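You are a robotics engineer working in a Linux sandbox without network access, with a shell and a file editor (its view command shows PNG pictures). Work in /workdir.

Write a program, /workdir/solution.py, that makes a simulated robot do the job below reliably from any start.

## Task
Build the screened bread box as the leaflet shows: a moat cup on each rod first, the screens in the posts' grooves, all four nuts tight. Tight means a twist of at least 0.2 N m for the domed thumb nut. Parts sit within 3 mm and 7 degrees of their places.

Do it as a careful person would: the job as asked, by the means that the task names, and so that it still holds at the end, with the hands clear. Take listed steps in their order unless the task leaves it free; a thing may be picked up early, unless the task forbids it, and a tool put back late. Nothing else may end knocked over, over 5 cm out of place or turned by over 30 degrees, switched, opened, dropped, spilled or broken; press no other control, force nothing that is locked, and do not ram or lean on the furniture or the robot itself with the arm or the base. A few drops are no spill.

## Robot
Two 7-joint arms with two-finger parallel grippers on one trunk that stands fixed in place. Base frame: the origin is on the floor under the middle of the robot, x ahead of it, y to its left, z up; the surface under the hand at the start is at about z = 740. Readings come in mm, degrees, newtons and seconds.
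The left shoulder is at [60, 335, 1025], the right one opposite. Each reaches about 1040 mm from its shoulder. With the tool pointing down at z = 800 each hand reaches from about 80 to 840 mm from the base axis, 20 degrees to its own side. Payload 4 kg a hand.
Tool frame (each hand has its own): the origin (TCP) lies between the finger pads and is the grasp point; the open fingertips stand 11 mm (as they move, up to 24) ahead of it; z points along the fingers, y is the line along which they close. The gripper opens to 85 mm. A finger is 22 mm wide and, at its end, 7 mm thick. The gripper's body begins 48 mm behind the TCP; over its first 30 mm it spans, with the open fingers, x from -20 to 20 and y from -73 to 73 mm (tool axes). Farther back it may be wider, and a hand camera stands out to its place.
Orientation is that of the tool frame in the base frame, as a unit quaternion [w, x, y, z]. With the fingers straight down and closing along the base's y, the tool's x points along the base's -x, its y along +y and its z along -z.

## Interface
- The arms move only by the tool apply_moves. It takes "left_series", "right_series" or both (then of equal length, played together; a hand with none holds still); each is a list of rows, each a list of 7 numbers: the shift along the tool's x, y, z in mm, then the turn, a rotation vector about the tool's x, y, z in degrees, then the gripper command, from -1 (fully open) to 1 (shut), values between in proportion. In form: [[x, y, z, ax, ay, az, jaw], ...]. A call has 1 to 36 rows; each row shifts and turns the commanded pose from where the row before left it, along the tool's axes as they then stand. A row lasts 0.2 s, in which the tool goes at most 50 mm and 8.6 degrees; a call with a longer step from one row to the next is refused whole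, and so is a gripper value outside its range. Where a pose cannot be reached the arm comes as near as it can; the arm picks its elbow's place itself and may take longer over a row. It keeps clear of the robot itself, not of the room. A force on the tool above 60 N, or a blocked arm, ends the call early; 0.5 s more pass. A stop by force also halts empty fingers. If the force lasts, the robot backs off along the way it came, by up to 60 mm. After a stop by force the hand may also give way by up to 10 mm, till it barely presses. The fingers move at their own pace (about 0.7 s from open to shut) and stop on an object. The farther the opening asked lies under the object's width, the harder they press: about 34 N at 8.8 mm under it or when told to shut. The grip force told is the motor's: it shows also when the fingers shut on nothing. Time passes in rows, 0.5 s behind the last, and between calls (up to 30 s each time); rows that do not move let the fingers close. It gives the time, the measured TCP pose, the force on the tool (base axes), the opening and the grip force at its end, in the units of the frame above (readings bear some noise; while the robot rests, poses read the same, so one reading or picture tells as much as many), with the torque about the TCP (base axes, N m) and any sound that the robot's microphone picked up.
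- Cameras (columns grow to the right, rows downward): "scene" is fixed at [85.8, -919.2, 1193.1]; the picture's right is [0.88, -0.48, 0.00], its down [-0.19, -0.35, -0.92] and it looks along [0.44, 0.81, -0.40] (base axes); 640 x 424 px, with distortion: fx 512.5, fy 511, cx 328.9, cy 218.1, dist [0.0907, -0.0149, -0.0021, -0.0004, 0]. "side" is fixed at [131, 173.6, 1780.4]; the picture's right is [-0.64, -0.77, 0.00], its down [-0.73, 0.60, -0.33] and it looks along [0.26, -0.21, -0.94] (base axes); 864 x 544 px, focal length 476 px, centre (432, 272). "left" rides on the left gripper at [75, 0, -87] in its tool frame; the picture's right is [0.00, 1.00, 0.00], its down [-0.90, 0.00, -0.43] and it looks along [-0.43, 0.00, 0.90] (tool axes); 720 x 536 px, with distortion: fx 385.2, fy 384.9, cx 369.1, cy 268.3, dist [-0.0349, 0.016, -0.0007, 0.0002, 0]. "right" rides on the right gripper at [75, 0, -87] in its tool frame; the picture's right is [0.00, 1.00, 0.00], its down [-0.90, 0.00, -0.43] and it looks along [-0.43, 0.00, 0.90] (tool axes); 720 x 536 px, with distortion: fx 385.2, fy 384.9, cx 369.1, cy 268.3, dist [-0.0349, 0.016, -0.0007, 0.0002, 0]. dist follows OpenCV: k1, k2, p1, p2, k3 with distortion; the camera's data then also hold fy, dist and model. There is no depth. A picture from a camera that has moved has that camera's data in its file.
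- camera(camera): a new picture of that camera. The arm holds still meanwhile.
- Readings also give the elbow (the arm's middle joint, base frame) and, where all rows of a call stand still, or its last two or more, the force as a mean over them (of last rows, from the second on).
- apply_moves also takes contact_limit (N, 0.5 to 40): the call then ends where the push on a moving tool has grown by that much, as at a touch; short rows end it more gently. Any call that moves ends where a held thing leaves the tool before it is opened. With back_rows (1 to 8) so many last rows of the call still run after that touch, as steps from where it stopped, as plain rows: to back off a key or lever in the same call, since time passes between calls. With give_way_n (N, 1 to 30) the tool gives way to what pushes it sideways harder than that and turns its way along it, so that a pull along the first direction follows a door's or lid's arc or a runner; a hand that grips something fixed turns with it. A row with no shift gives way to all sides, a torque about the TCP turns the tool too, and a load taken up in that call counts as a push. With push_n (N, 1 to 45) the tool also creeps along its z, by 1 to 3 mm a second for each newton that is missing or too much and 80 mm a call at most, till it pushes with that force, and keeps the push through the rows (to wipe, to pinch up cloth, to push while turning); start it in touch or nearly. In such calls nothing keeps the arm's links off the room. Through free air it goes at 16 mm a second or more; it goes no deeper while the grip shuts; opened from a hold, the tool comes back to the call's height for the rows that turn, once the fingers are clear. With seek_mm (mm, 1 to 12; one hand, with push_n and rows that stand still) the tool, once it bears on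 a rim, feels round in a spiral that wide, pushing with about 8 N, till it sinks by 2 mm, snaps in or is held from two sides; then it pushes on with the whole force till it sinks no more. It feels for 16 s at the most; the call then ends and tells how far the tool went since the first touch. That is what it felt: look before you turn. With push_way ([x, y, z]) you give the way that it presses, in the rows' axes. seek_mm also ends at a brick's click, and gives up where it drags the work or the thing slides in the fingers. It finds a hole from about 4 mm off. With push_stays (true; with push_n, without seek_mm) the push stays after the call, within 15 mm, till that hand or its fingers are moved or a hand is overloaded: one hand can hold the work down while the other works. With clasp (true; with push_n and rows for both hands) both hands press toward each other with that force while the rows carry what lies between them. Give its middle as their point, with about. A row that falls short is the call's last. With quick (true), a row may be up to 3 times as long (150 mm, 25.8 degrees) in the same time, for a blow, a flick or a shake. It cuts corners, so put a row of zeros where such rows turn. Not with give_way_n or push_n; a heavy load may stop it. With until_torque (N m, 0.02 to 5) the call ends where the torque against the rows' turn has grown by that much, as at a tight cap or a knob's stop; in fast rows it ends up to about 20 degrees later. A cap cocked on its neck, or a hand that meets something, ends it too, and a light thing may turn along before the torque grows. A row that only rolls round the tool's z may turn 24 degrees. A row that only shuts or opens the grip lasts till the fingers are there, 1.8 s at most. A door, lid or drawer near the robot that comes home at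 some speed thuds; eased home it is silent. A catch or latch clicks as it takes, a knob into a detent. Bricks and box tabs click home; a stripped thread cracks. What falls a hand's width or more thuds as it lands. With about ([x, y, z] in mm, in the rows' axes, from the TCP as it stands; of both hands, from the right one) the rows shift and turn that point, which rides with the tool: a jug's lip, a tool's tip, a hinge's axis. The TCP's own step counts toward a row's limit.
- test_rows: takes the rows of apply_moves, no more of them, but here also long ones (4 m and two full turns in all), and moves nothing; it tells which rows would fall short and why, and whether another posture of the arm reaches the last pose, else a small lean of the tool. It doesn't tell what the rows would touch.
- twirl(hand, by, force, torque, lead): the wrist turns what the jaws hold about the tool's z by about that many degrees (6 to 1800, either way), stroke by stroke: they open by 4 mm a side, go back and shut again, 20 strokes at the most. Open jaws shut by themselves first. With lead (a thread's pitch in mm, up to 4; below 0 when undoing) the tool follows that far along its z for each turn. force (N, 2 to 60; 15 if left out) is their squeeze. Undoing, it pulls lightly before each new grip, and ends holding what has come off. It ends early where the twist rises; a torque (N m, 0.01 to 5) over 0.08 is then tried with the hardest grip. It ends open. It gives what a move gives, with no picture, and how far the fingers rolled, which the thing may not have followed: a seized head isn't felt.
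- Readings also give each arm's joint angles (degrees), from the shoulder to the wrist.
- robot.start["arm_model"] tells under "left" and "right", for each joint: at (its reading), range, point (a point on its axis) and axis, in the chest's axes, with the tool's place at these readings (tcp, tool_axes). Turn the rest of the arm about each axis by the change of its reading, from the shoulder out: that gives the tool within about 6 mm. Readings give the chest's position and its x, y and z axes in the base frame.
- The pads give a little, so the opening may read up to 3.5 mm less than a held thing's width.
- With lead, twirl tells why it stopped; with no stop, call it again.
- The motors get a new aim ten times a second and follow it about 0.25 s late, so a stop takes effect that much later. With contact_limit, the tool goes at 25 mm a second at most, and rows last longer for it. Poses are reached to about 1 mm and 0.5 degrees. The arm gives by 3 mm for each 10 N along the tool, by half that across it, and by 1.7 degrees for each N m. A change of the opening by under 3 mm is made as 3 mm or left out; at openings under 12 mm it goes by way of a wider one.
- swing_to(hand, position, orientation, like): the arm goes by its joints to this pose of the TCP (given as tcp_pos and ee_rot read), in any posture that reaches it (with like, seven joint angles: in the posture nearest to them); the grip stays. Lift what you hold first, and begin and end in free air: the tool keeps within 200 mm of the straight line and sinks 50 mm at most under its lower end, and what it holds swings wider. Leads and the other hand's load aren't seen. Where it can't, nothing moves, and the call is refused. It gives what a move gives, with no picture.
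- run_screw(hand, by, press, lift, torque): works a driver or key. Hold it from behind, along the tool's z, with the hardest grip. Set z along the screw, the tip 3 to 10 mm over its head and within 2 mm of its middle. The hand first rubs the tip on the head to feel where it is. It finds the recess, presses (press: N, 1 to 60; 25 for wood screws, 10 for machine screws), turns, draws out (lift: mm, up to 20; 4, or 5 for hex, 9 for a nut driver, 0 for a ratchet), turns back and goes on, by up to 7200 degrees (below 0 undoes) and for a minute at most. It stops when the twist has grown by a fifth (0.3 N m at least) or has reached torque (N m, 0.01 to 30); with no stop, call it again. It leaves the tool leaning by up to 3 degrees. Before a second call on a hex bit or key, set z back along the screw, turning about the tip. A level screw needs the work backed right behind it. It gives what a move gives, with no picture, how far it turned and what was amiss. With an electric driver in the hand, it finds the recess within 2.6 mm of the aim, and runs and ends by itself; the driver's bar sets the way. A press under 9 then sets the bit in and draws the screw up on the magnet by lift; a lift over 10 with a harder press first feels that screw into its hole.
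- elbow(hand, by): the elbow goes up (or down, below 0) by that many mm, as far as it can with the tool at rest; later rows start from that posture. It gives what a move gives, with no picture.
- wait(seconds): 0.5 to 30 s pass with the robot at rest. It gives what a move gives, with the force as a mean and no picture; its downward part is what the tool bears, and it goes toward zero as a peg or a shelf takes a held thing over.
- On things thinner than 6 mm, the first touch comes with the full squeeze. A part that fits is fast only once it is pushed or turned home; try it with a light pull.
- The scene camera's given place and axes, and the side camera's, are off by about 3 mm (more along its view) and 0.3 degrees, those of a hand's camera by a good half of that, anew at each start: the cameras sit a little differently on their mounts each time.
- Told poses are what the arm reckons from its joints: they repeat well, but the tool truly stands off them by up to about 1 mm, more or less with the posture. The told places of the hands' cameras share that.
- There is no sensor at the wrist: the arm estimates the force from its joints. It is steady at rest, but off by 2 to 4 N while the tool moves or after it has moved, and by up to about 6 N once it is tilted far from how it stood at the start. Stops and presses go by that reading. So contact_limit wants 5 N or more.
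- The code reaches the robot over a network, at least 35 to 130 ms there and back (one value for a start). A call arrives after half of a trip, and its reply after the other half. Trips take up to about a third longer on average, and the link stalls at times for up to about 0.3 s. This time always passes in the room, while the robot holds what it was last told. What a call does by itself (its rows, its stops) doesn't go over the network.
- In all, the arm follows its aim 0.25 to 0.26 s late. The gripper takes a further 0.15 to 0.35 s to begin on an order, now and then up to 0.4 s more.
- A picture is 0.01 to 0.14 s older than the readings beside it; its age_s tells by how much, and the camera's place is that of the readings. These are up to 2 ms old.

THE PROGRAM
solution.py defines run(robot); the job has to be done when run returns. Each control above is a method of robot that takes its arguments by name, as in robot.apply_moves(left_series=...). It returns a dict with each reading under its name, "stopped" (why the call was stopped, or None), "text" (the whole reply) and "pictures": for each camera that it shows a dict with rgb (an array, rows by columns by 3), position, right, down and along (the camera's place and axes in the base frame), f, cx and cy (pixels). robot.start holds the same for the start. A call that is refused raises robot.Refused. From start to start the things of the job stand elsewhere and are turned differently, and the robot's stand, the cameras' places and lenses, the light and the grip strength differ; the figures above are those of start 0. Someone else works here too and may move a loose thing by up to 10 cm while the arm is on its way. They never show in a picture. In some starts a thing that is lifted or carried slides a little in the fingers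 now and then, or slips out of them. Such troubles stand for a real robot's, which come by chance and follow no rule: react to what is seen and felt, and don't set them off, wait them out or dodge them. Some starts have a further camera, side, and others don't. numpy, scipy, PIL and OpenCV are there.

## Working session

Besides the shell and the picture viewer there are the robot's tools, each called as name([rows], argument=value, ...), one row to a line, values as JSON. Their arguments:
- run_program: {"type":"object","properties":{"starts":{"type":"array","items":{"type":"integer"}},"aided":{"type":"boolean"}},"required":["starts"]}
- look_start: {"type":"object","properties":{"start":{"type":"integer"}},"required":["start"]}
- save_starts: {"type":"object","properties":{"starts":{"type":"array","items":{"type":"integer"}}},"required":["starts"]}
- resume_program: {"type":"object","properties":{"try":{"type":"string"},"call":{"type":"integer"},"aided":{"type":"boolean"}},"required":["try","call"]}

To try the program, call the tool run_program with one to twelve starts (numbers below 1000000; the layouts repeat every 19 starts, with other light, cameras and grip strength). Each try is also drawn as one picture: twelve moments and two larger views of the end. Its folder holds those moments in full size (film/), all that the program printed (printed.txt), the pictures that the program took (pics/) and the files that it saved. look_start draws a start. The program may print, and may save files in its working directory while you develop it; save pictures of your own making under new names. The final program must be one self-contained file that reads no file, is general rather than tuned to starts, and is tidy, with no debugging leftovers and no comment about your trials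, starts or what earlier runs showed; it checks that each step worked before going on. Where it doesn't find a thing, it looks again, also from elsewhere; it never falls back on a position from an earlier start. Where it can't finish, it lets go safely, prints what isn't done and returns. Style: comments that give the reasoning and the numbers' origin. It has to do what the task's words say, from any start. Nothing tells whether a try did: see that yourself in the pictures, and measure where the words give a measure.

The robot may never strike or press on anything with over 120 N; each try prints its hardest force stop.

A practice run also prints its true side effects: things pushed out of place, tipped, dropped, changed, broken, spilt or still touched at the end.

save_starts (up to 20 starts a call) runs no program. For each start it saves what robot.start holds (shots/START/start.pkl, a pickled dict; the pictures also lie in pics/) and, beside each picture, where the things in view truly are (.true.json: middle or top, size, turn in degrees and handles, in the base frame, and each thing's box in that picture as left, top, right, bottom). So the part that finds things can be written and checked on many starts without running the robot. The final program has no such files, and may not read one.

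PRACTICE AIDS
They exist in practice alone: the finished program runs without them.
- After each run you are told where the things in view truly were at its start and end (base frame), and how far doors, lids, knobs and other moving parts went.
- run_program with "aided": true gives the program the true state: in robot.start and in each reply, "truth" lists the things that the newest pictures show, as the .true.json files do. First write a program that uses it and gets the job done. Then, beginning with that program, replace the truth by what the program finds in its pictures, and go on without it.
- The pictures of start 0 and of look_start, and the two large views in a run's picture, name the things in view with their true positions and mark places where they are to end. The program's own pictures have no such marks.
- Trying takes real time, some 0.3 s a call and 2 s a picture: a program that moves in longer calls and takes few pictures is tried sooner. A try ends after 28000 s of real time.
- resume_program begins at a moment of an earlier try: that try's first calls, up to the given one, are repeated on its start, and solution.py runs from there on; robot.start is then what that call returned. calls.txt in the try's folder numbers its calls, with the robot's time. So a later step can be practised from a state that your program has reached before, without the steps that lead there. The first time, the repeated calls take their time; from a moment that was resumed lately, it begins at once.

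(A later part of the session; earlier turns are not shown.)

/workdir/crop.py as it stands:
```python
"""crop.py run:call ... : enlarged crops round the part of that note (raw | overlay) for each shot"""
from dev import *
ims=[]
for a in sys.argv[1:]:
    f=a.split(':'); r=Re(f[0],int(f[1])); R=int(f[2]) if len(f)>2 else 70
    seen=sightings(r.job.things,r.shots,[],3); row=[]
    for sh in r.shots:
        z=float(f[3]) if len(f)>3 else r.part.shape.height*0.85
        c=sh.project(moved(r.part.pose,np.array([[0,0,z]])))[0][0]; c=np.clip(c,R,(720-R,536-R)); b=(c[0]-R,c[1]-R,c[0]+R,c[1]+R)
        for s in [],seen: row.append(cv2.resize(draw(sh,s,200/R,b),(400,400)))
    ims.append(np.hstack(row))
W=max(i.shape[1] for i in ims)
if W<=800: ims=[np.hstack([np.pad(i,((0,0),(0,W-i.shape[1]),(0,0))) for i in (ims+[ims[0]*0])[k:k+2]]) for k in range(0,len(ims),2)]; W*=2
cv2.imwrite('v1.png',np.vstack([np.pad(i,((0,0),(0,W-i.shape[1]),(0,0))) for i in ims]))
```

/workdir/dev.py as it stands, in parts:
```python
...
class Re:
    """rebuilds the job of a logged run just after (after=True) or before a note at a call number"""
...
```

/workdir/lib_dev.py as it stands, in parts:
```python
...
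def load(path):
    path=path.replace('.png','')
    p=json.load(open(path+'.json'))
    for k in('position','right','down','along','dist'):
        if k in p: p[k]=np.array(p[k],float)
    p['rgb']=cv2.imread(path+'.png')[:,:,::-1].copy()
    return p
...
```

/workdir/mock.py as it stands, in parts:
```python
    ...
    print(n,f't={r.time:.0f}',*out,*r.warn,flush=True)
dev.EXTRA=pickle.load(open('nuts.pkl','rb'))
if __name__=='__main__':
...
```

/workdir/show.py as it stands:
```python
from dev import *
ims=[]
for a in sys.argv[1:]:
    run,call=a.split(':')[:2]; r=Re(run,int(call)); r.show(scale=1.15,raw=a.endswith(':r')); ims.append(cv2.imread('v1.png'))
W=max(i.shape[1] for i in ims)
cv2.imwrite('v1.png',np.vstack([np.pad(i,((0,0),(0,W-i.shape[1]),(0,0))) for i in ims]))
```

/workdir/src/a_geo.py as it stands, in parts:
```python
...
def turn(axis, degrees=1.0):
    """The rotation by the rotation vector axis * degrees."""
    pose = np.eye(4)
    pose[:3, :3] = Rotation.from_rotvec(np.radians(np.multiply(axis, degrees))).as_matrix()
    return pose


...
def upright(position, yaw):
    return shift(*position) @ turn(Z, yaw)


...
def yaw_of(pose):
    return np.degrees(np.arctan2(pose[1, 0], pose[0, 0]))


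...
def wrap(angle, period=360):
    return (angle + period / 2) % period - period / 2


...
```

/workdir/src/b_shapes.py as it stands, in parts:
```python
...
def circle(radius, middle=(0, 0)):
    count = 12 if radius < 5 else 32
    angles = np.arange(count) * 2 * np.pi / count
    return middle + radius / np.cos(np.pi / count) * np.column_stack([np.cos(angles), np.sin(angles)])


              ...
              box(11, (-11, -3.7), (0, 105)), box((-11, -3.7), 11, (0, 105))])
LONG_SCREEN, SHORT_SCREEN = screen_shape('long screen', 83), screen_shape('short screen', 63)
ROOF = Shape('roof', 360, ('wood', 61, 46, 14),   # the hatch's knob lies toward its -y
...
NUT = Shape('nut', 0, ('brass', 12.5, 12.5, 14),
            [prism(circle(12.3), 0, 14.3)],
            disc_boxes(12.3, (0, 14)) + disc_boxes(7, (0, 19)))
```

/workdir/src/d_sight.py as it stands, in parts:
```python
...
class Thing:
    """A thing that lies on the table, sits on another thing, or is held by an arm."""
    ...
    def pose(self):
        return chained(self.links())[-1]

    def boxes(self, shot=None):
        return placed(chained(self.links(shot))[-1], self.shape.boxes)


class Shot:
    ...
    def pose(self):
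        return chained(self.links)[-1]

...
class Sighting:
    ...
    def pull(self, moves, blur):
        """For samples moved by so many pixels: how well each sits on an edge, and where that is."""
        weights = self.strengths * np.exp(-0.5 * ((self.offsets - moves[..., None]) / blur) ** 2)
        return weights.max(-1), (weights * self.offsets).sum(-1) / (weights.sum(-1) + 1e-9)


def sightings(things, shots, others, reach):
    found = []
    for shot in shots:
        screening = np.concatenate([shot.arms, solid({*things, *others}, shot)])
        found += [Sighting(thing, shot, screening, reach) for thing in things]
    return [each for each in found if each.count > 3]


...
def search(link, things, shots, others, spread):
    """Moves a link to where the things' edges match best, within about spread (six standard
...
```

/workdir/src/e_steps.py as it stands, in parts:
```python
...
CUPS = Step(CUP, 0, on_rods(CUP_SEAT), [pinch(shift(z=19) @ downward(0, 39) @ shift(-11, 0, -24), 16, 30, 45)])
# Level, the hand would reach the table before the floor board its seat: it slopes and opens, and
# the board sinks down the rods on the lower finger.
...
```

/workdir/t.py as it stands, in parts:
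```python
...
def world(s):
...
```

View /workdir/v1.png

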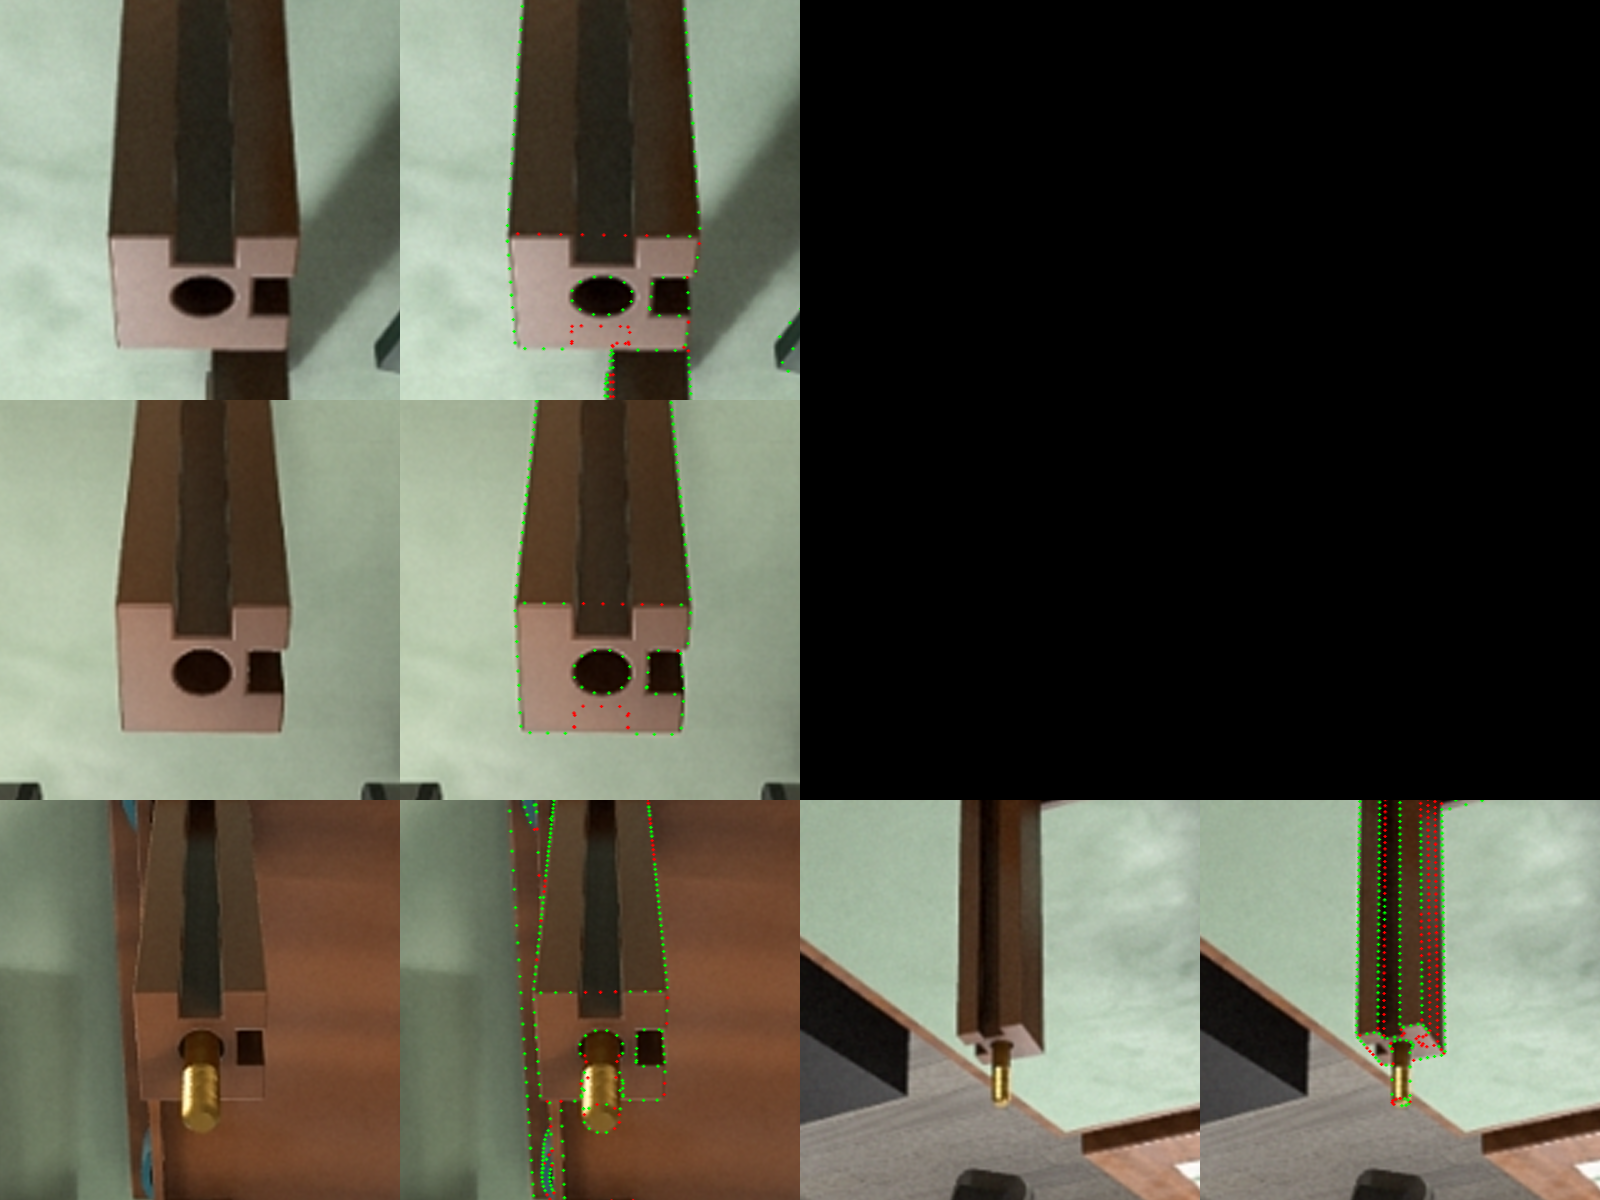

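```bash
cd /workdir; sed -n '/way what=long/,$p' runs/024_start2/notes.txt | cut -c1-210 | awk '{ $2=""; $4=""; print }' | head -24; python show.py 024_start2:424 024_start2:458:r
```

```text
404  t733  way what=long screen arm=left at=[423. 339. 746.] seat=1 grip=0 ease=22
408  t747  close ranked=[(0.8)] near=[('plin', 16, (0.24)), ('long', 88, (0.81)), ('long', 169, (0.6)), ('shor', 182, (0.6)), ('shor', 162, (0.67)), ('nut', 5, (0.06)), ('nut', 8, (0.37))] at=[422.7 33
415  t756  measure match=[(68, (0.62))] built=[0.0] at=[420.8 342.9 936.6] tilt=1.6 true-est=[ 2.2 -1.8] foot=940.0 plinth=[0.4 0. ]
419  t764  measure match=[(64, (0.67)), (64, (0.53))] built=[(0.68), (0.64)] at=[466. -7. 938.8] tilt=3.2 true-est=[-0. 0.1] foot=942.0 plinth=[ 0.3 -0.6]
422  t768  measure match=[(65, (0.71)), (125, (0.59))] built=[(0.66), (0.65)] at=[466.2 -4.1 904.9] tilt=1.8 true-est=[ 0.4 -0.3] foot=905.0 plinth=[ 0.3 -0.5]
422  t768  line miss=[-1.06 1.41 -0.18 1.75 0.4 0.19] offset=1.91
425  t772  measure match=[(64, (0.69)), (116, (0.53))] built=[(0.66), (0.63)] at=[466.8 -6.2 902.2] tilt=0.3 true-est=[1.1 1. ] foot=908.0 plinth=[ 0.4 -0.3]
425  t772  line miss=[-0.41 -0.69 -2.97 -0.23 0.16 -0.03] offset=0.83
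428  t776  measure match=[(66, (0.57)), (113, (0.66))] built=[(0.67), (0.65)] at=[466.6 -7.6 889.3] tilt=2.4 true-est=[0.2 1.5] foot=895.0 plinth=[ 0.4 -0.7]
428  t776  down height=94.2 stopped=stopped in row 7 (left hand): the force on the too force=[-0.6, 1.2, 2.7]
431  t779  measure match=[(66, (0.58)), (126, (0.62))] built=[(0.65), (0.65)] at=[467. -6.8 893.4] tilt=1.0 true-est=[0.8 0.9] foot=898.0 plinth=[ 0.3 -0.7]
431  t779  line miss=[-0.14 -1.36 -1.05 -1.02 0.21 -0.08] offset=1.38
434  t782  measure match=[(66, (0.56)), (124, (0.6))] built=[(0.65), (0.65)] at=[467.5 -6.8 894.5] tilt=0.6 true-est=[0.5 1.2] foot=898.0 plinth=[ 0. -0.7]
434  t782  line miss=[ 0.3 -1.35 0.12 -0.6 -0.04 -0.08] offset=1.43
437  t785  measure match=[(67, (0.65)), (124, (0.57))] built=[(0.65), (0.64)] at=[467. -6.4 894.4] tilt=0.5 true-est=[1.1 0.9] foot=899.0 plinth=[ 0.3 -0.8]
437  t785  line miss=[-0.16 -1.06 0.01 -0.46 -0.06 0.12] offset=1.12
440  t790  measure match=[(65, (0.71)), (108, (0.65))] built=[(0.67), (0.65)] at=[467.4 -2.5 887.5] tilt=3.1 true-est=[ 0.5 -0.7] foot=886.0 plinth=[ 0.3 -1. ]
440  t790  down height=92.3 stopped=stopped in row 9 (left hand): the force on the too force=[-0.1, -1.4, 2.2]
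443  t793  measure match=[(66, (0.73)), (121, (0.58))] built=[(0.66), (0.63)] at=[467. -0.3 891.7] tilt=2.6 true-est=[ 1.1 -2.3] foot=896.0 plinth=[ 0.4 -0.6]
443  t793  line miss=[-0.06 5.28 -0.87 2.6 -0.13 0.24] offset=5.38
446  t796  measure match=[(72, (0.66)), (113, (0.57))] built=[(0.66), (0.63)] at=[467.1 -2.8 888.4] tilt=1.9 true-est=[ 0.9 -2.5] foot=899.0 plinth=[ 0.5 -0.4]
446  t796  line miss=[-0.02 2.86 -4.04 1.88 -0. -0.13] offset=2.92
449  t800  measure match=[(71, (0.68)), (119, (0.54))] built=[(0.69), (0.63)] at=[467.6 -5.1 893.2] tilt=0.4 true-est=[ 0.7 -2.7] foot=901.0 plinth=[ 0.4 -0.5]
449  t800  line miss=[ 0.34 0.55 0.64 0.29 -0.31 0.38] offset=1.06Traceback (most recent call last):
  File "/workdir/show.py", line 4, in <module>
    run,call=a.split(':')[:2]; r=Re(run,int(call)); r.show(scale=1.15,raw=a.endswith(':r')); ims.append(cv2.imread('v1.png'))
                                 ~~^^^^^^^^^^^^^^^
  File "/workdir/dev.py", line 64, in __init__
    k=[i for i,x in enumerate(S) if x['call']==call and tag in(None,x['tag'])][0]; now=S[k]; sn=now if after else S[k-1]
      ~~~~~~~~~~~~~~~~~~~~~~~~~~~~~~~~~~~~~~~~~~~~~~~~~~~~~~~~~~~~~~~~~~~~~~~~^^^
IndexError: list index out of range
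```

View /workdir/v1.png

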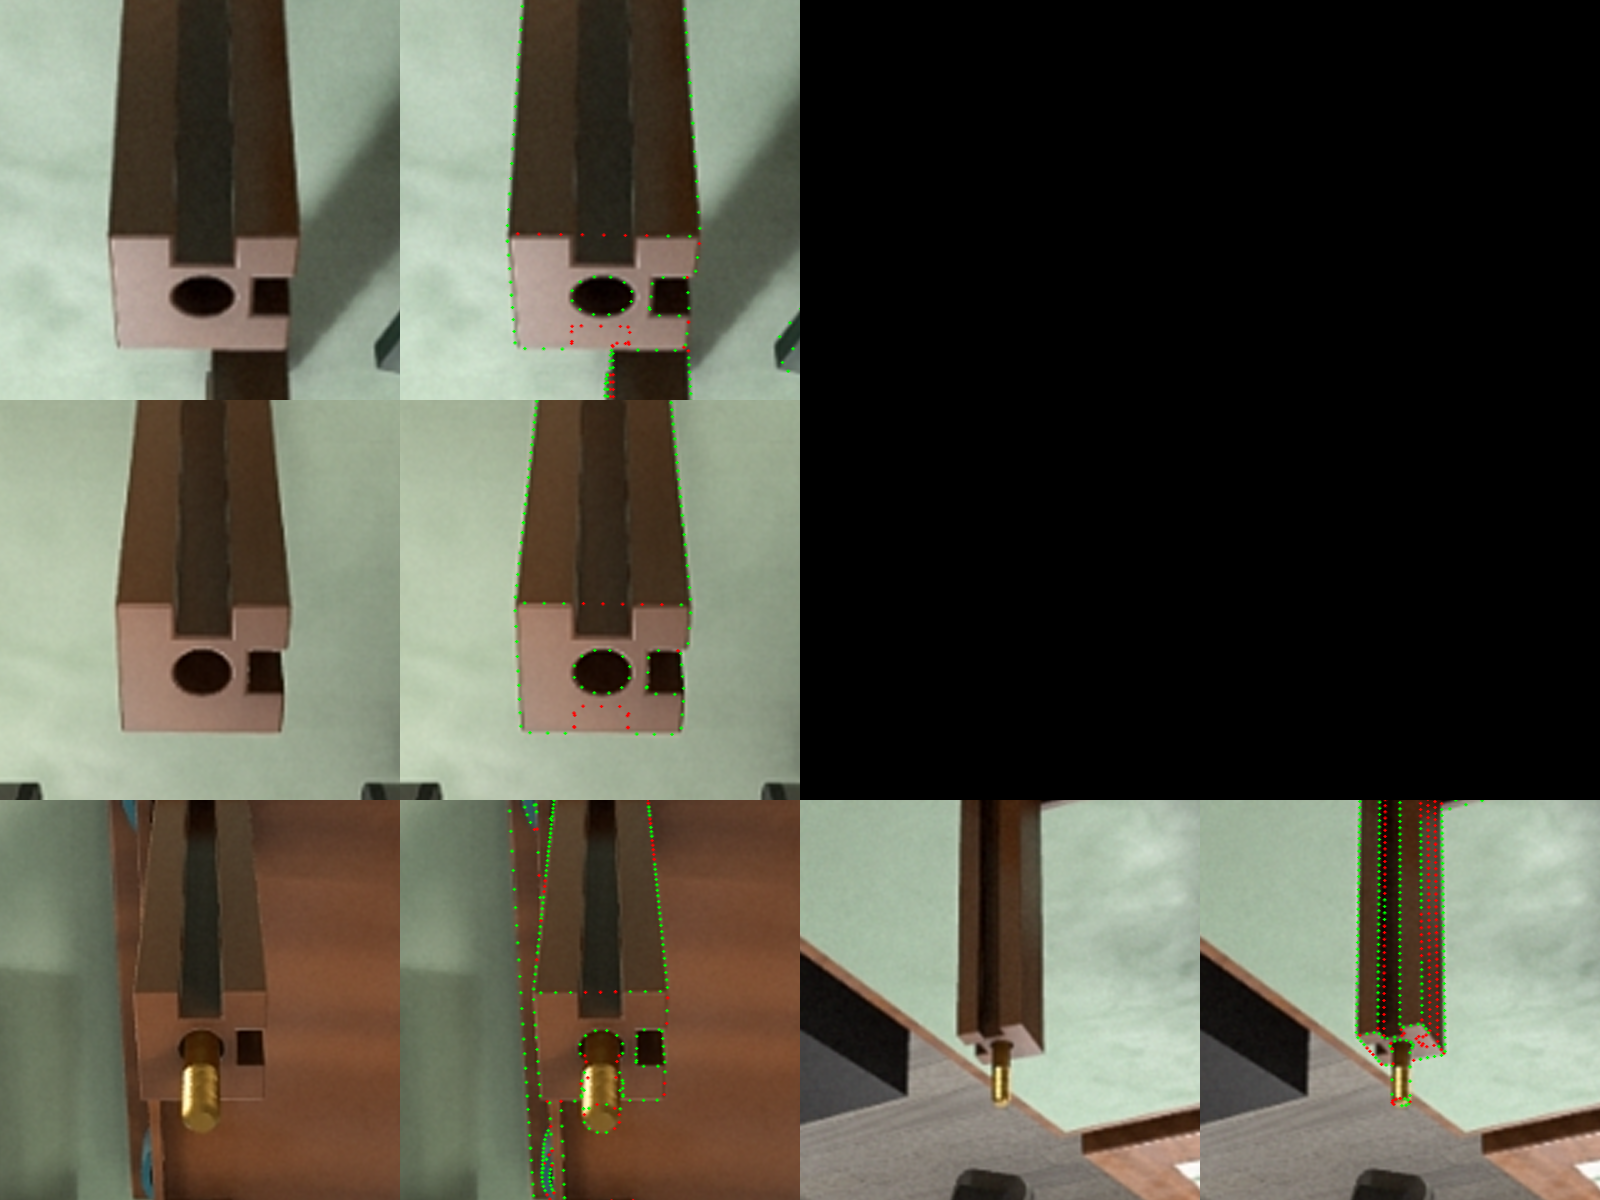

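```bash
cd /workdir; sed -i 's/scale=1.15/scale=0.9/' show.py; python show.py 024_start2:425 024_start2:428:r
```

```text
(no output)
```

View /workdir/v1.png

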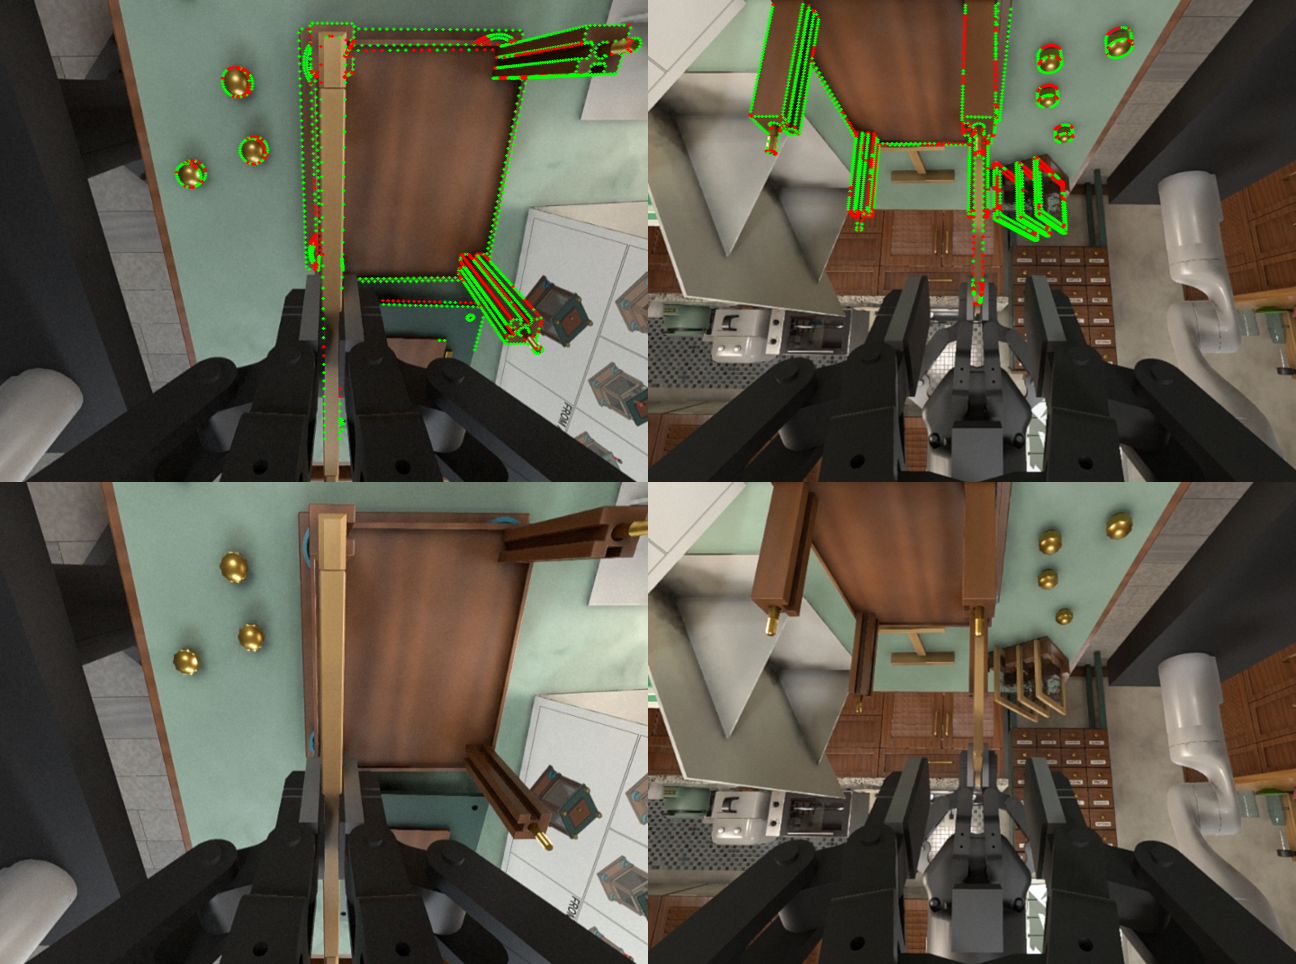

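```bash
cd /workdir; awk '$1>=265 && $1<=300' runs/024_start6/notes.txt | cut -c1-210 | awk '{ $2=""; $4=""; print }' | grep -v STOP | sed 's/match.*at=/at=/' | head -24; python crop.py 024_start6:276:60:0 024_start6:312:60:0
```

```text
265  t542  measure at=[630.5 38.1 908.9] tilt=0.4 true-est=[ 0.2 -0.3] foot=909.0 plinth=[ 0.9 -0.4]
265  t542  down height=113.8 stopped=stopped in row 4 (right hand): the force on the to force=[1.0, -1.3, 1.5]
268  t545  measure at=[631. 38.3 914.4] tilt=0.2 true-est=[-0.1 -0.2] foot=915.0 plinth=[ 0.7 -0.4]
268  t545  line miss=[-0.4 0.82 0.31 0.03 0.15 -0.3 ] offset=0.99
271  t548  measure at=[631.3 37.4 914.9] tilt=0.2 true-est=[ 0.6 -0.3] foot=915.0 plinth=[ 0.6 -0.3]
271  t548  line miss=[-0.11 -0.1 0.75 0.1 0.16 0.26] offset=0.39
276  t561  measure at=[632. 37.1 800.6] tilt=0.1 true-est=[ 0.1 -0. ] foot=801.0 plinth=[ 0.8 -0.2]
276  t561  down height=5.5 stopped=stopped in row 6 (right hand): the force on the to force=[2.2, 2.2, 2.1]
279  t564  measure at=[632.5 36.4 806.5] tilt=0.4 true-est=[ 0.8 -0.4] foot=806.0 plinth=[ 0.4 -0.5]
279  t564  line miss=[-0.3 1.29 0.69 -0.36 -0.42 1.14] offset=2.51
282  t567  measure at=[633.2 35.8 805.5] tilt=0.3 true-est=[-0.1 -0.6] foot=805.0 plinth=[ 0.9 -0.2]
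282  t567  line miss=[-0.35 1.42 -0.2 -0.19 -0.24 -0.07] offset=1.96
285  t569  measure at=[635.2 33.3 805.9] tilt=0.3 true-est=[ 0. -0.1] foot=806.0 plinth=[ 1. -0.7]
285  t569  line miss=[-0.53 1.56 0.13 -0.26 -0.27 0.4 ] offset=2.37
288  t572  measure at=[635. 33. 800.7] tilt=0.3 true-est=[-0.1 -0.8] foot=801.0 plinth=[ 0.8 -0.7]
288  t572  down height=5.7 stopped=stopped in row 6 (right hand): the force on the to force=[0.5, 2.2, 1.7]
291  t575  measure at=[636.5 30.6 806.4] tilt=0.1 true-est=[ 0.5 -0.7] foot=806.0 plinth=[ 0.1 -0.3]
291  t575  line miss=[-0.78 1.21 0.46 -0.51 -0.09 1.03] offset=2.59
294  t578  measure at=[637.4 29.7 806.1] tilt=0.2 true-est=[ 0.6 -0.6] foot=806.0 plinth=[ 0.6 -0.8]
294  t578  line miss=[-0.8 1.39 0.13 -0.26 0.01 0.35] offset=2.11
297  t580  measure at=[638.1 28.6 806.1] tilt=0.1 true-est=[-0. -0.5] foot=806.0 plinth=[ 0.4 -0.1]
297  t580  line miss=[-0.77 1.42 0.02 -0.3 0.02 0.12] offset=2.13
300  t584  measure at=[638.4 27.4 800.6] tilt=0.2 true-est=[ 0.6 -0.6] foot=801.0 plinth=[ 0.2 -0.7]
300  t584  down height=5.2 stopped=stopped in row 6 (right hand): the force on the to force=[2.8, 1.6, 1.4]
```

View /workdir/v1.png

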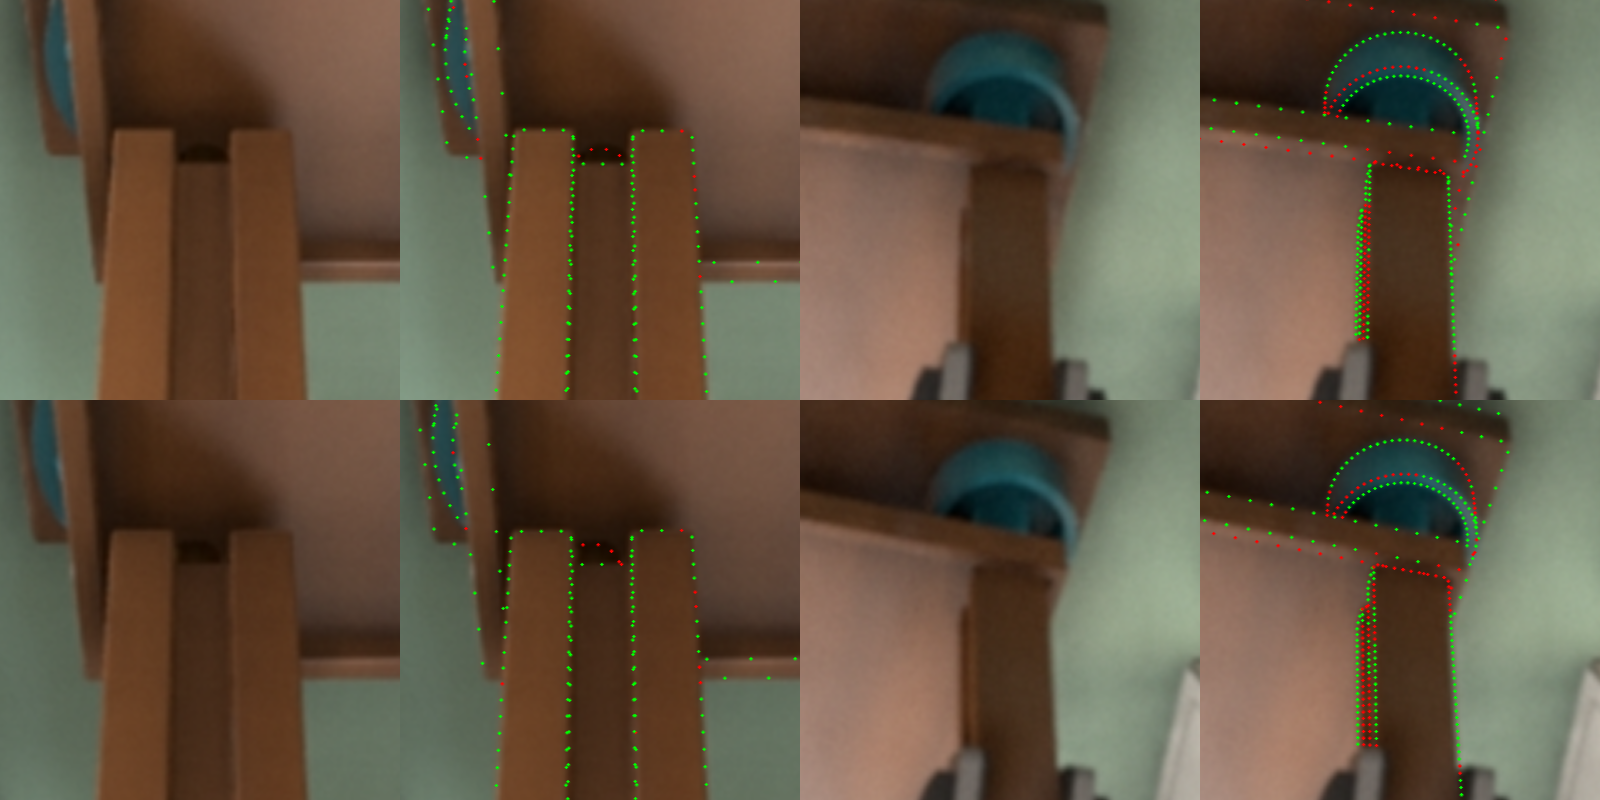

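```bash
cd /workdir; cat t.py | head -40; cat > lay.py <<'E'
from t import *
EX=pickle.load(open('nuts.pkl','rb'))
import matplotlib
E
python - <<'E'
import sys; sys.path.insert(0,'/workdir')
from t import *
EX=pickle.load(open('nuts.pkl','rb'))
tiles=[]
for n in range(19):
    arms,T,pl,fixed=world(n); T=T+[Thing(NUT,upright((*p,740),0),[1]*6) for p in EX.get(n,[])]
    im=np.full((250,400,3),255,np.uint8); s=.31
    def px(p): return (int(200-p[1]*s),int(250-(p[0]-100)*s))
    def rect(b,col):
        ax=[i for i in range(3) if abs(b[1+i,2])<.5]
        P=[b[0]+u*b[1+ax[0]]*b[4,ax[0]]+v*b[1+ax[1]]*b[4,ax[1]] for u,v in((1,1),(1,-1),(-1,-1),(-1,1))]
        cv2.polylines(im,[np.array([px(p) for p in P])],True,col,1,cv2.LINE_AA)
    for b in fixed: rect(b,(170,170,170))
    C={'plinth':(0,0,0),'cup':(200,150,0),'floor board':(0,80,160),'post':(0,0,255),'long screen':(0,160,200),'short screen':(0,160,200),'roof':(0,130,0),'nut':(255,0,255)}
    for t in T:
        if t.shape.period: rect(t.boxes()[0],C[t.shape.name])
        else: cv2.circle(im,px(t.pose[:3,3]),int(t.shape.patch[1]*s),C[t.shape.name],1,cv2.LINE_AA)
    cv2.putText(im,f'{n}  {pl.pose[0,3]:.0f},{pl.pose[1,3]:.0f},{yaw_of(pl.pose):.0f}',(5,245),0,.45,(0,0,0),1); tiles.append(im)
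tiles.append(tiles[0]*0+255)
cv2.imwrite('layouts.png',np.vstack([np.hstack(tiles[k:k+4]) for k in range(0,20,4)]))
E
rm lay.py
```

```text
from dev import *
TABLE_BOX=box((190,1000),(-1400,700),(700,737))
def world(s):
    from lib_dev import truth,start
    st=start(s); arms=[Arm(None,n,st) for n in('left','right')]; arms[0].other,arms[1].other=arms[1],arms[0]
    for a in arms:
        st[a.name+'_joint angles']=HOME; P=a.chain.forward(HOME[None])[0][0]; a.link=Link(P,TOOL_SPREAD)
    T=true_things(truth(s)); pl=[t for t in T if t.shape is PLINTH][0]
    S=[t for t in T if 'screen' in t.shape.name]; c=np.mean([t.pose[:3,3] for t in S],0)
    front=max((t.pose[0,3]+abs(t.pose[0,0])*a+abs(t.pose[0,1])*b) for t in T for sh,a,b in((PLINTH,118,98),(FLOOR,105,85),(ROOF,105,85)) if t.shape is sh)+15
    fixed=[TABLE_BOX,TRUNK,box((front+15,front+300),(pl.pose[1,3]-400,pl.pose[1,3]+400),(740,1015)),*placed(upright((*c[:2],740),yaw_of(S[0].pose)),box(57,71,(0,45))[None])]
    fixed+=[placed(at_height(t.pose,740),box(66,60,(0,19))[None])[0] for t in T if t.shape in(FLOOR,ROOF)]
    return arms,T,pl,fixed+[NECK]
if __name__=='__main__':
  for s in map(int,sys.argv[1:]):
    arms,T,pl,fixed=world(s); out=[]
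    obst=lambda part:np.concatenate([fixed,solid([t for t in T if t is not part])])
    for step in CUPS,FLOORS,POSTS,LONG_SCREENS,SHORT_SCREENS,ROOFS,NUTS:
        seats=list(range(len(step.seats)))
        while seats:
            parts=[t for t in T if t.shape is step.shape and t.carrier is None]
            if not parts: break
            t0=time.time(); w=plan(step,arms,parts,seats,pl,obst)
            part,seat=(w.part,w.seat) if w else (parts[0],seats[0])
            out.append(f"{step.shape.name[:5]}:"+(f"{w.arm.name[0]}{w.ease:.0f}{'L' if w.long_way else ''}" if w else 'NONE')+f"/{time.time()-t0:.0f}s")
            part.carrier=pl; part.link=Link(step.seats[seat],[1]*6); seats.remove(seat)
    print(s,*out,flush=True)
```

View /workdir/layouts.png

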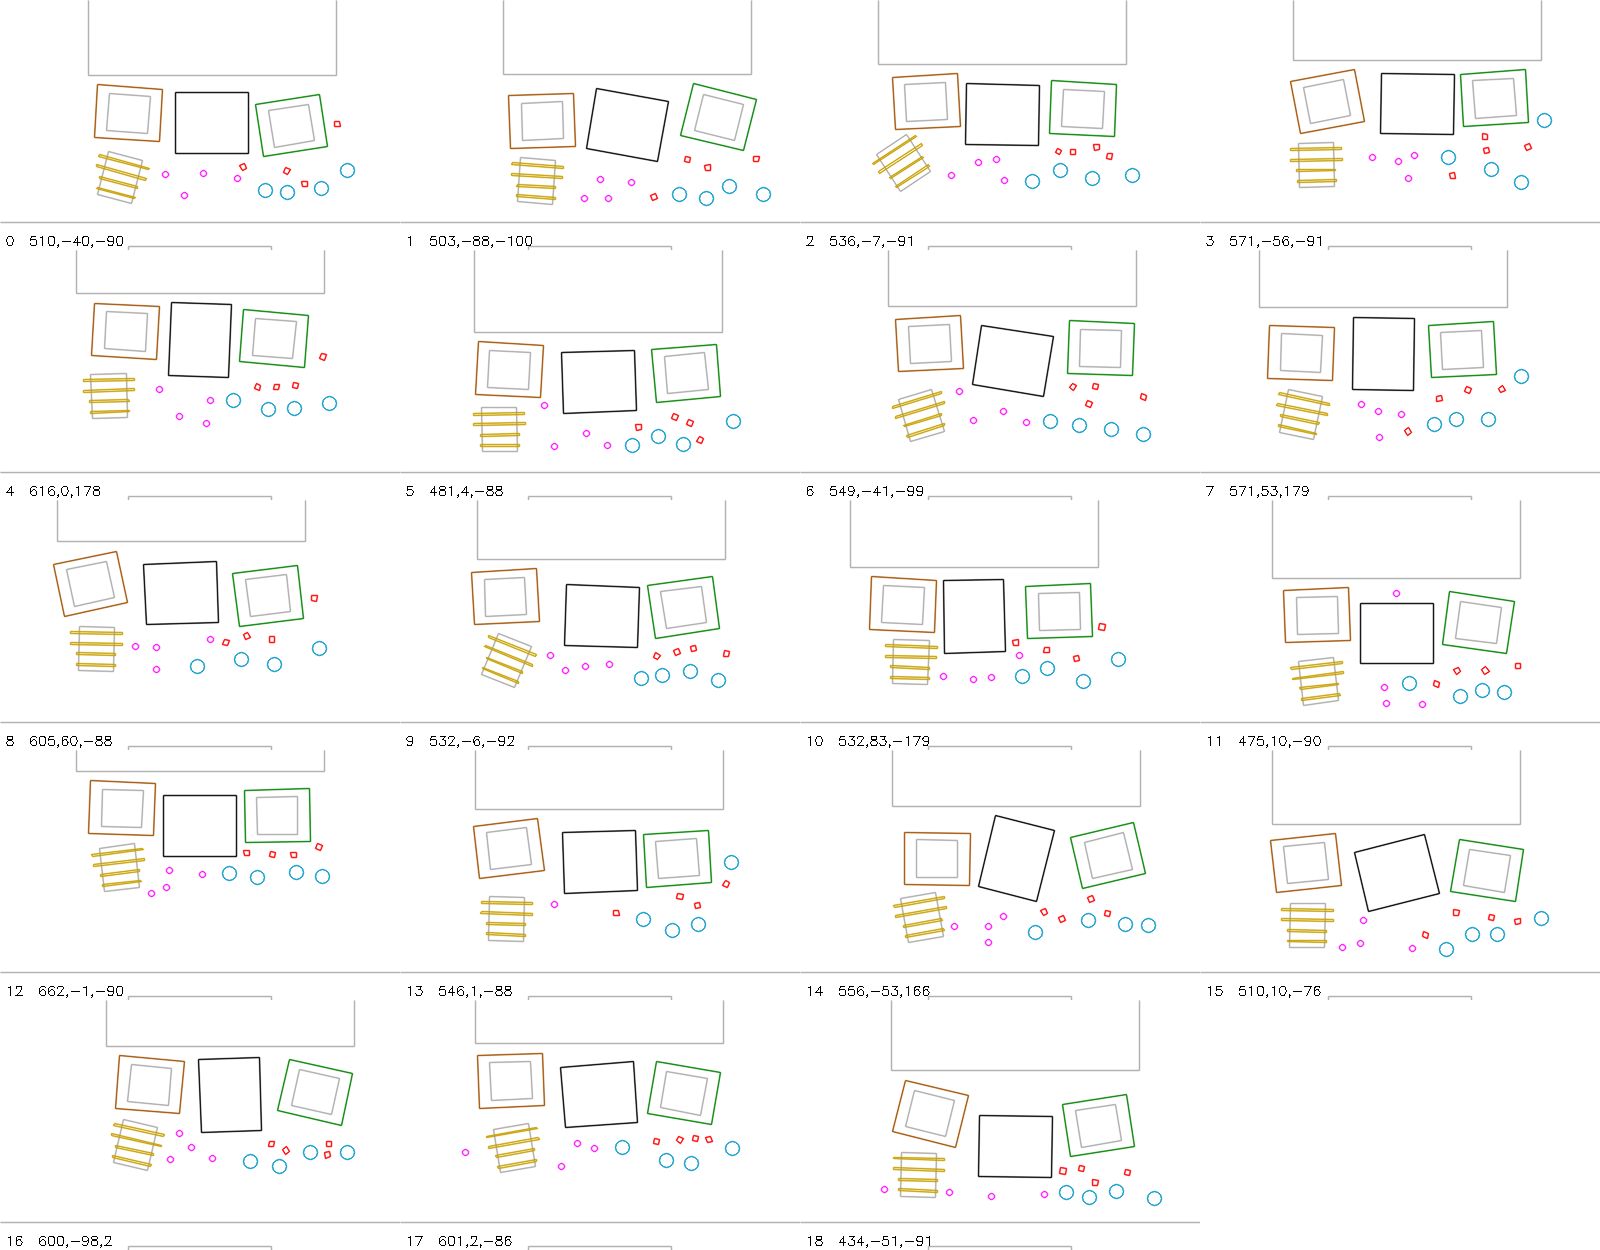

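```bash
cd /workdir; ls exp; grep -l twirl runs/*/calls.txt; for f in $(grep -l twirl runs/*/calls.txt | tail -2); do echo $f; grep -i -n "twirl\|twist" $(dirname $f)/printed.txt | cut -c1-400 | head -12; done
```

```text
cup.py
cup2.py
floor.py
floor2.py
nut.py
post.py
scr.py
stop.py
survey.py
trunk.py
runs/017_start0/calls.txt
runs/017_start0/calls.txt
```

```bash
cd /workdir; tail -32 exp/nut.py; tail -15 runs/017_start0/printed.txt | cut -c1-600; tail -8 runs/017_start0/calls.txt | cut -c1-250
```

```text
def run(robot):
    b=Bot(robot); h='left'; c=np.array([348,-10,740.]); rod=np.array([440,50,921.])
    b.go('right',[400,-450,1080])
    R=down(180,0); p=up(c,765); q=up(rod,946)
    b.go(h,up(b.cmd[h][0],1080))
    ready(b,h,[(up(p,1080),R),(p,R),(up(p,1000),R),(q,R)])
    b.go(h,p+60*Z,w=42); robot.camera(camera=h); b.go(h,p,step=5,contact_limit=8); robot.camera(camera=h)
    b.go(h,w=0); near(robot.camera(camera=h),'nut',c)
    b.go(h,up(p,1000)); b.go(h,up(q,1000)); b.go(h,q+8*Z,step=10)
    R2=down(-270,40); ready(b,'right',[(np.array([440,-70,960])-R2@CAM,R2)][:0]+[(np.array([400,-230,1100]),R2)]); b.go('right',np.array([440,-130,985])-R2@CAM+[-50,0,0],R2)
    def show():
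        near(robot.camera(camera='right'),'nut',rod)
    show(); robot.camera(camera=h)
    b.go(h,q-16*Z,step=2,contact_limit=6); show()
    for k in range(4):
        r=b.last=robot.twirl(hand=h,by=360,force=15,torque=0.3,lead=1.0)
        print({k:v for k,v in r.items() if not k.startswith(('right','chest')) and k not in('text','truth','pictures','left_elbow','left_mean force')})
        show()
l [440.  50. 954.] e [ 0.1 -0.1  0.2] [ 0.    0.23 -0.23] F [1.0, -0.4, 1.0] w 25.9
r [ 400. -230. 1100.] e [-0.4 -0.6 -0.1] [ 0.2   0.21 -0.1 ] F [-1.6, -1.0, -1.1] w 85.1
margin 99.0 [[-70.0, 47.0, -104.0, 100.0, 12.0, 70.0, -122.0], [-70.0, 47.0, -104.0, 100.0, 12.0, 70.0, -122.0]]
r [390.  -16.6 966.6] e [-0.3  0.  -0.1] [0.2  0.25 0.26] F [-2.0, -0.5, -0.2] w 85.1
    domed thumb nut [440.0, 50.0, 939.0] -51.0 0 [929.0, 949.0]
STOP : the force on the tool changed by as muc l [440.  50. 930.] e [ 0.2  0.2 10.1] [-0.11  0.23 -0.23] F [0.7, -1.2, 2.1] w 25.9
    domed thumb nut [440.0, 50.0, 925.0] -51.0 0 [915.0, 935.0]
{'stopped': None, 'clock': 67.6, 'left_tcp_pos': [440.0, 50.7, 939.3], 'left_ee_rot': [0.003, 0.002, 1.0, 0.0], 'left_force': [0.0, -1.3, 0.9], 'left_ft_torque': [0.09, 0.08, 0.05], 'left_width': 38.9, 'left_grasp_force': 0.2, 'left_joint angles': [-0.8, 45.1, -68.1, 89.6, 43.3, 74.9, 107.0], 'fingers rolled': 360.0, 'strokes': 3}
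    domed thumb nut [440.0, 51.0, 924.0] -51.0 0 [914.0, 934.0]
{'stopped': None, 'clock': 100.0, 'left_tcp_pos': [439.8, 51.3, 939.1], 'left_ee_rot': [0.003, -0.002, 1.0, -0.003], 'left_force': [-0.1, -1.5, -0.2], 'left_ft_torque': [0.21, 0.0, 0.07], 'left_width': 38.9, 'left_grasp_force': 0.0, 'left_joint angles': [3.2, 38.7, -55.5, 90.0, 33.5, 68.8, 114.8], 'fingers rolled': 360.0, 'strokes': 3}
    domed thumb nut [440.0, 51.0, 923.0] -51.0 0 [913.0, 933.0]
{'stopped': None, 'clock': 132.4, 'left_tcp_pos': [439.7, 52.2, 938.0], 'left_ee_rot': [0.002, 0.002, 1.0, -0.006], 'left_force': [0.7, -1.7, 0.9], 'left_ft_torque': [0.27, 0.15, 0.03], 'left_width': 38.9, 'left_grasp_force': 0.1, 'left_joint angles': [5.2, 36.5, -50.4, 90.4, 29.6, 66.6, 118.5], 'fingers rolled': 360.0, 'strokes': 3}
    domed thumb nut [440.0, 52.0, 922.0] -52.0 0 [912.0, 932.0]
{'stopped': None, 'clock': 165.4, 'left_tcp_pos': [439.4, 52.8, 936.9], 'left_ee_rot': [0.0, 0.004, 1.0, -0.009], 'left_force': [0.3, -1.2, -0.9], 'left_ft_torque': [0.1, 0.1, 0.11], 'left_width': 38.9, 'left_grasp_force': 0.1, 'left_joint angles': [4.0, 37.2, -52.2, 90.7, 30.7, 66.7, 117.9], 'fingers rolled': 360.0, 'strokes': 3}
    domed thumb nut [440.0, 53.0, 921.0] -52.0 0 [911.0, 931.0]
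19 67.6 s twirl
20 67.7 s camera
21 100.0 s twirl
22 100.1 s camera
23 132.4 s twirl
24 132.5 s camera
25 165.4 s twirl
26 165.4 s camera
```

```bash
cd /workdir; cat > postchk.py <<'E'
from dev import *
import re
def top_score(part,shot,things):
    tot=0
    for s in sightings([part],[shot],things,3):
        top=part.shape.edges[s.index,4,1]>0
        tot+=(s.share*top)@(s.pull(np.zeros(1),1.0)[0]-0.4)
    return tot
for run in [r.split('/')[-1] for r in sorted(glob.glob('runs/02[2-9]_*'))]:
    if not os.path.exists(f'runs/{run}/snap.pkl'): continue
    S=pickle.load(open(f'runs/{run}/snap.pkl','rb'))
    for sn in S:
        if sn['tag']=='close' and sn['things'][sn['part']][0]=='post':
            r=Re(run,sn['call']); p=r.part; b=p.pose; sc=[]
            for q in range(4):
                p.link.pose=b@turn(Z,90*q); search(p.link,[p],r.shots,r.job.things,np.array([1,1,.1,.01,.01,2])); sc.append(top_score(p,r.shots[0],r.job.things))
            t=min((t for t in r.truth if t['name']=='grooved post'),key=lambda t:np.linalg.norm(np.array(t['centre'][:2])-b[:2,3]))
            print(run,sn['call'],np.round(sc,1),'best-true',round(wrap(yaw_of(b)+90*np.argmax(sc)-t['yaw'])))
E
python postchk.py
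```

```text
024_start0 215 [21.9 16.7 10.  15.7] best-true 0
024_start0 283 [8.9 5.9 1.1 4.2] best-true 0
024_start0 324 [18.7 13.8  7.9 12.8] best-true 0
024_start0 366 [19.2 14.5  7.9 12.7] best-true 0
024_start1 205 [21.  15.8  8.8 13.5] best-true 0
024_start1 238 [12.1 15.9 10.   6.2] best-true -1
024_start1 243 [22.5 14.7  9.6 17.5] best-true 0
024_start1 284 [18.9 14.6  7.2 11.8] best-true -1
024_start1 322 [15.  19.5 13.7  9. ] best-true 0
024_start2 225 [17.3 10.6  5.3 12.1] best-true 0
024_start2 267 [15.9 11.5  6.8 10.9] best-true 0
024_start2 320 [13.5  9.9  3.   6.7] best-true 0
024_start2 367 [17.4 12.7  6.8 11.7] best-true 0
024_start6 203 [17.8 12.1  5.8 12. ] best-true 0
024_start6 244 [16.  11.9  6.6 10.3] best-true 1
```

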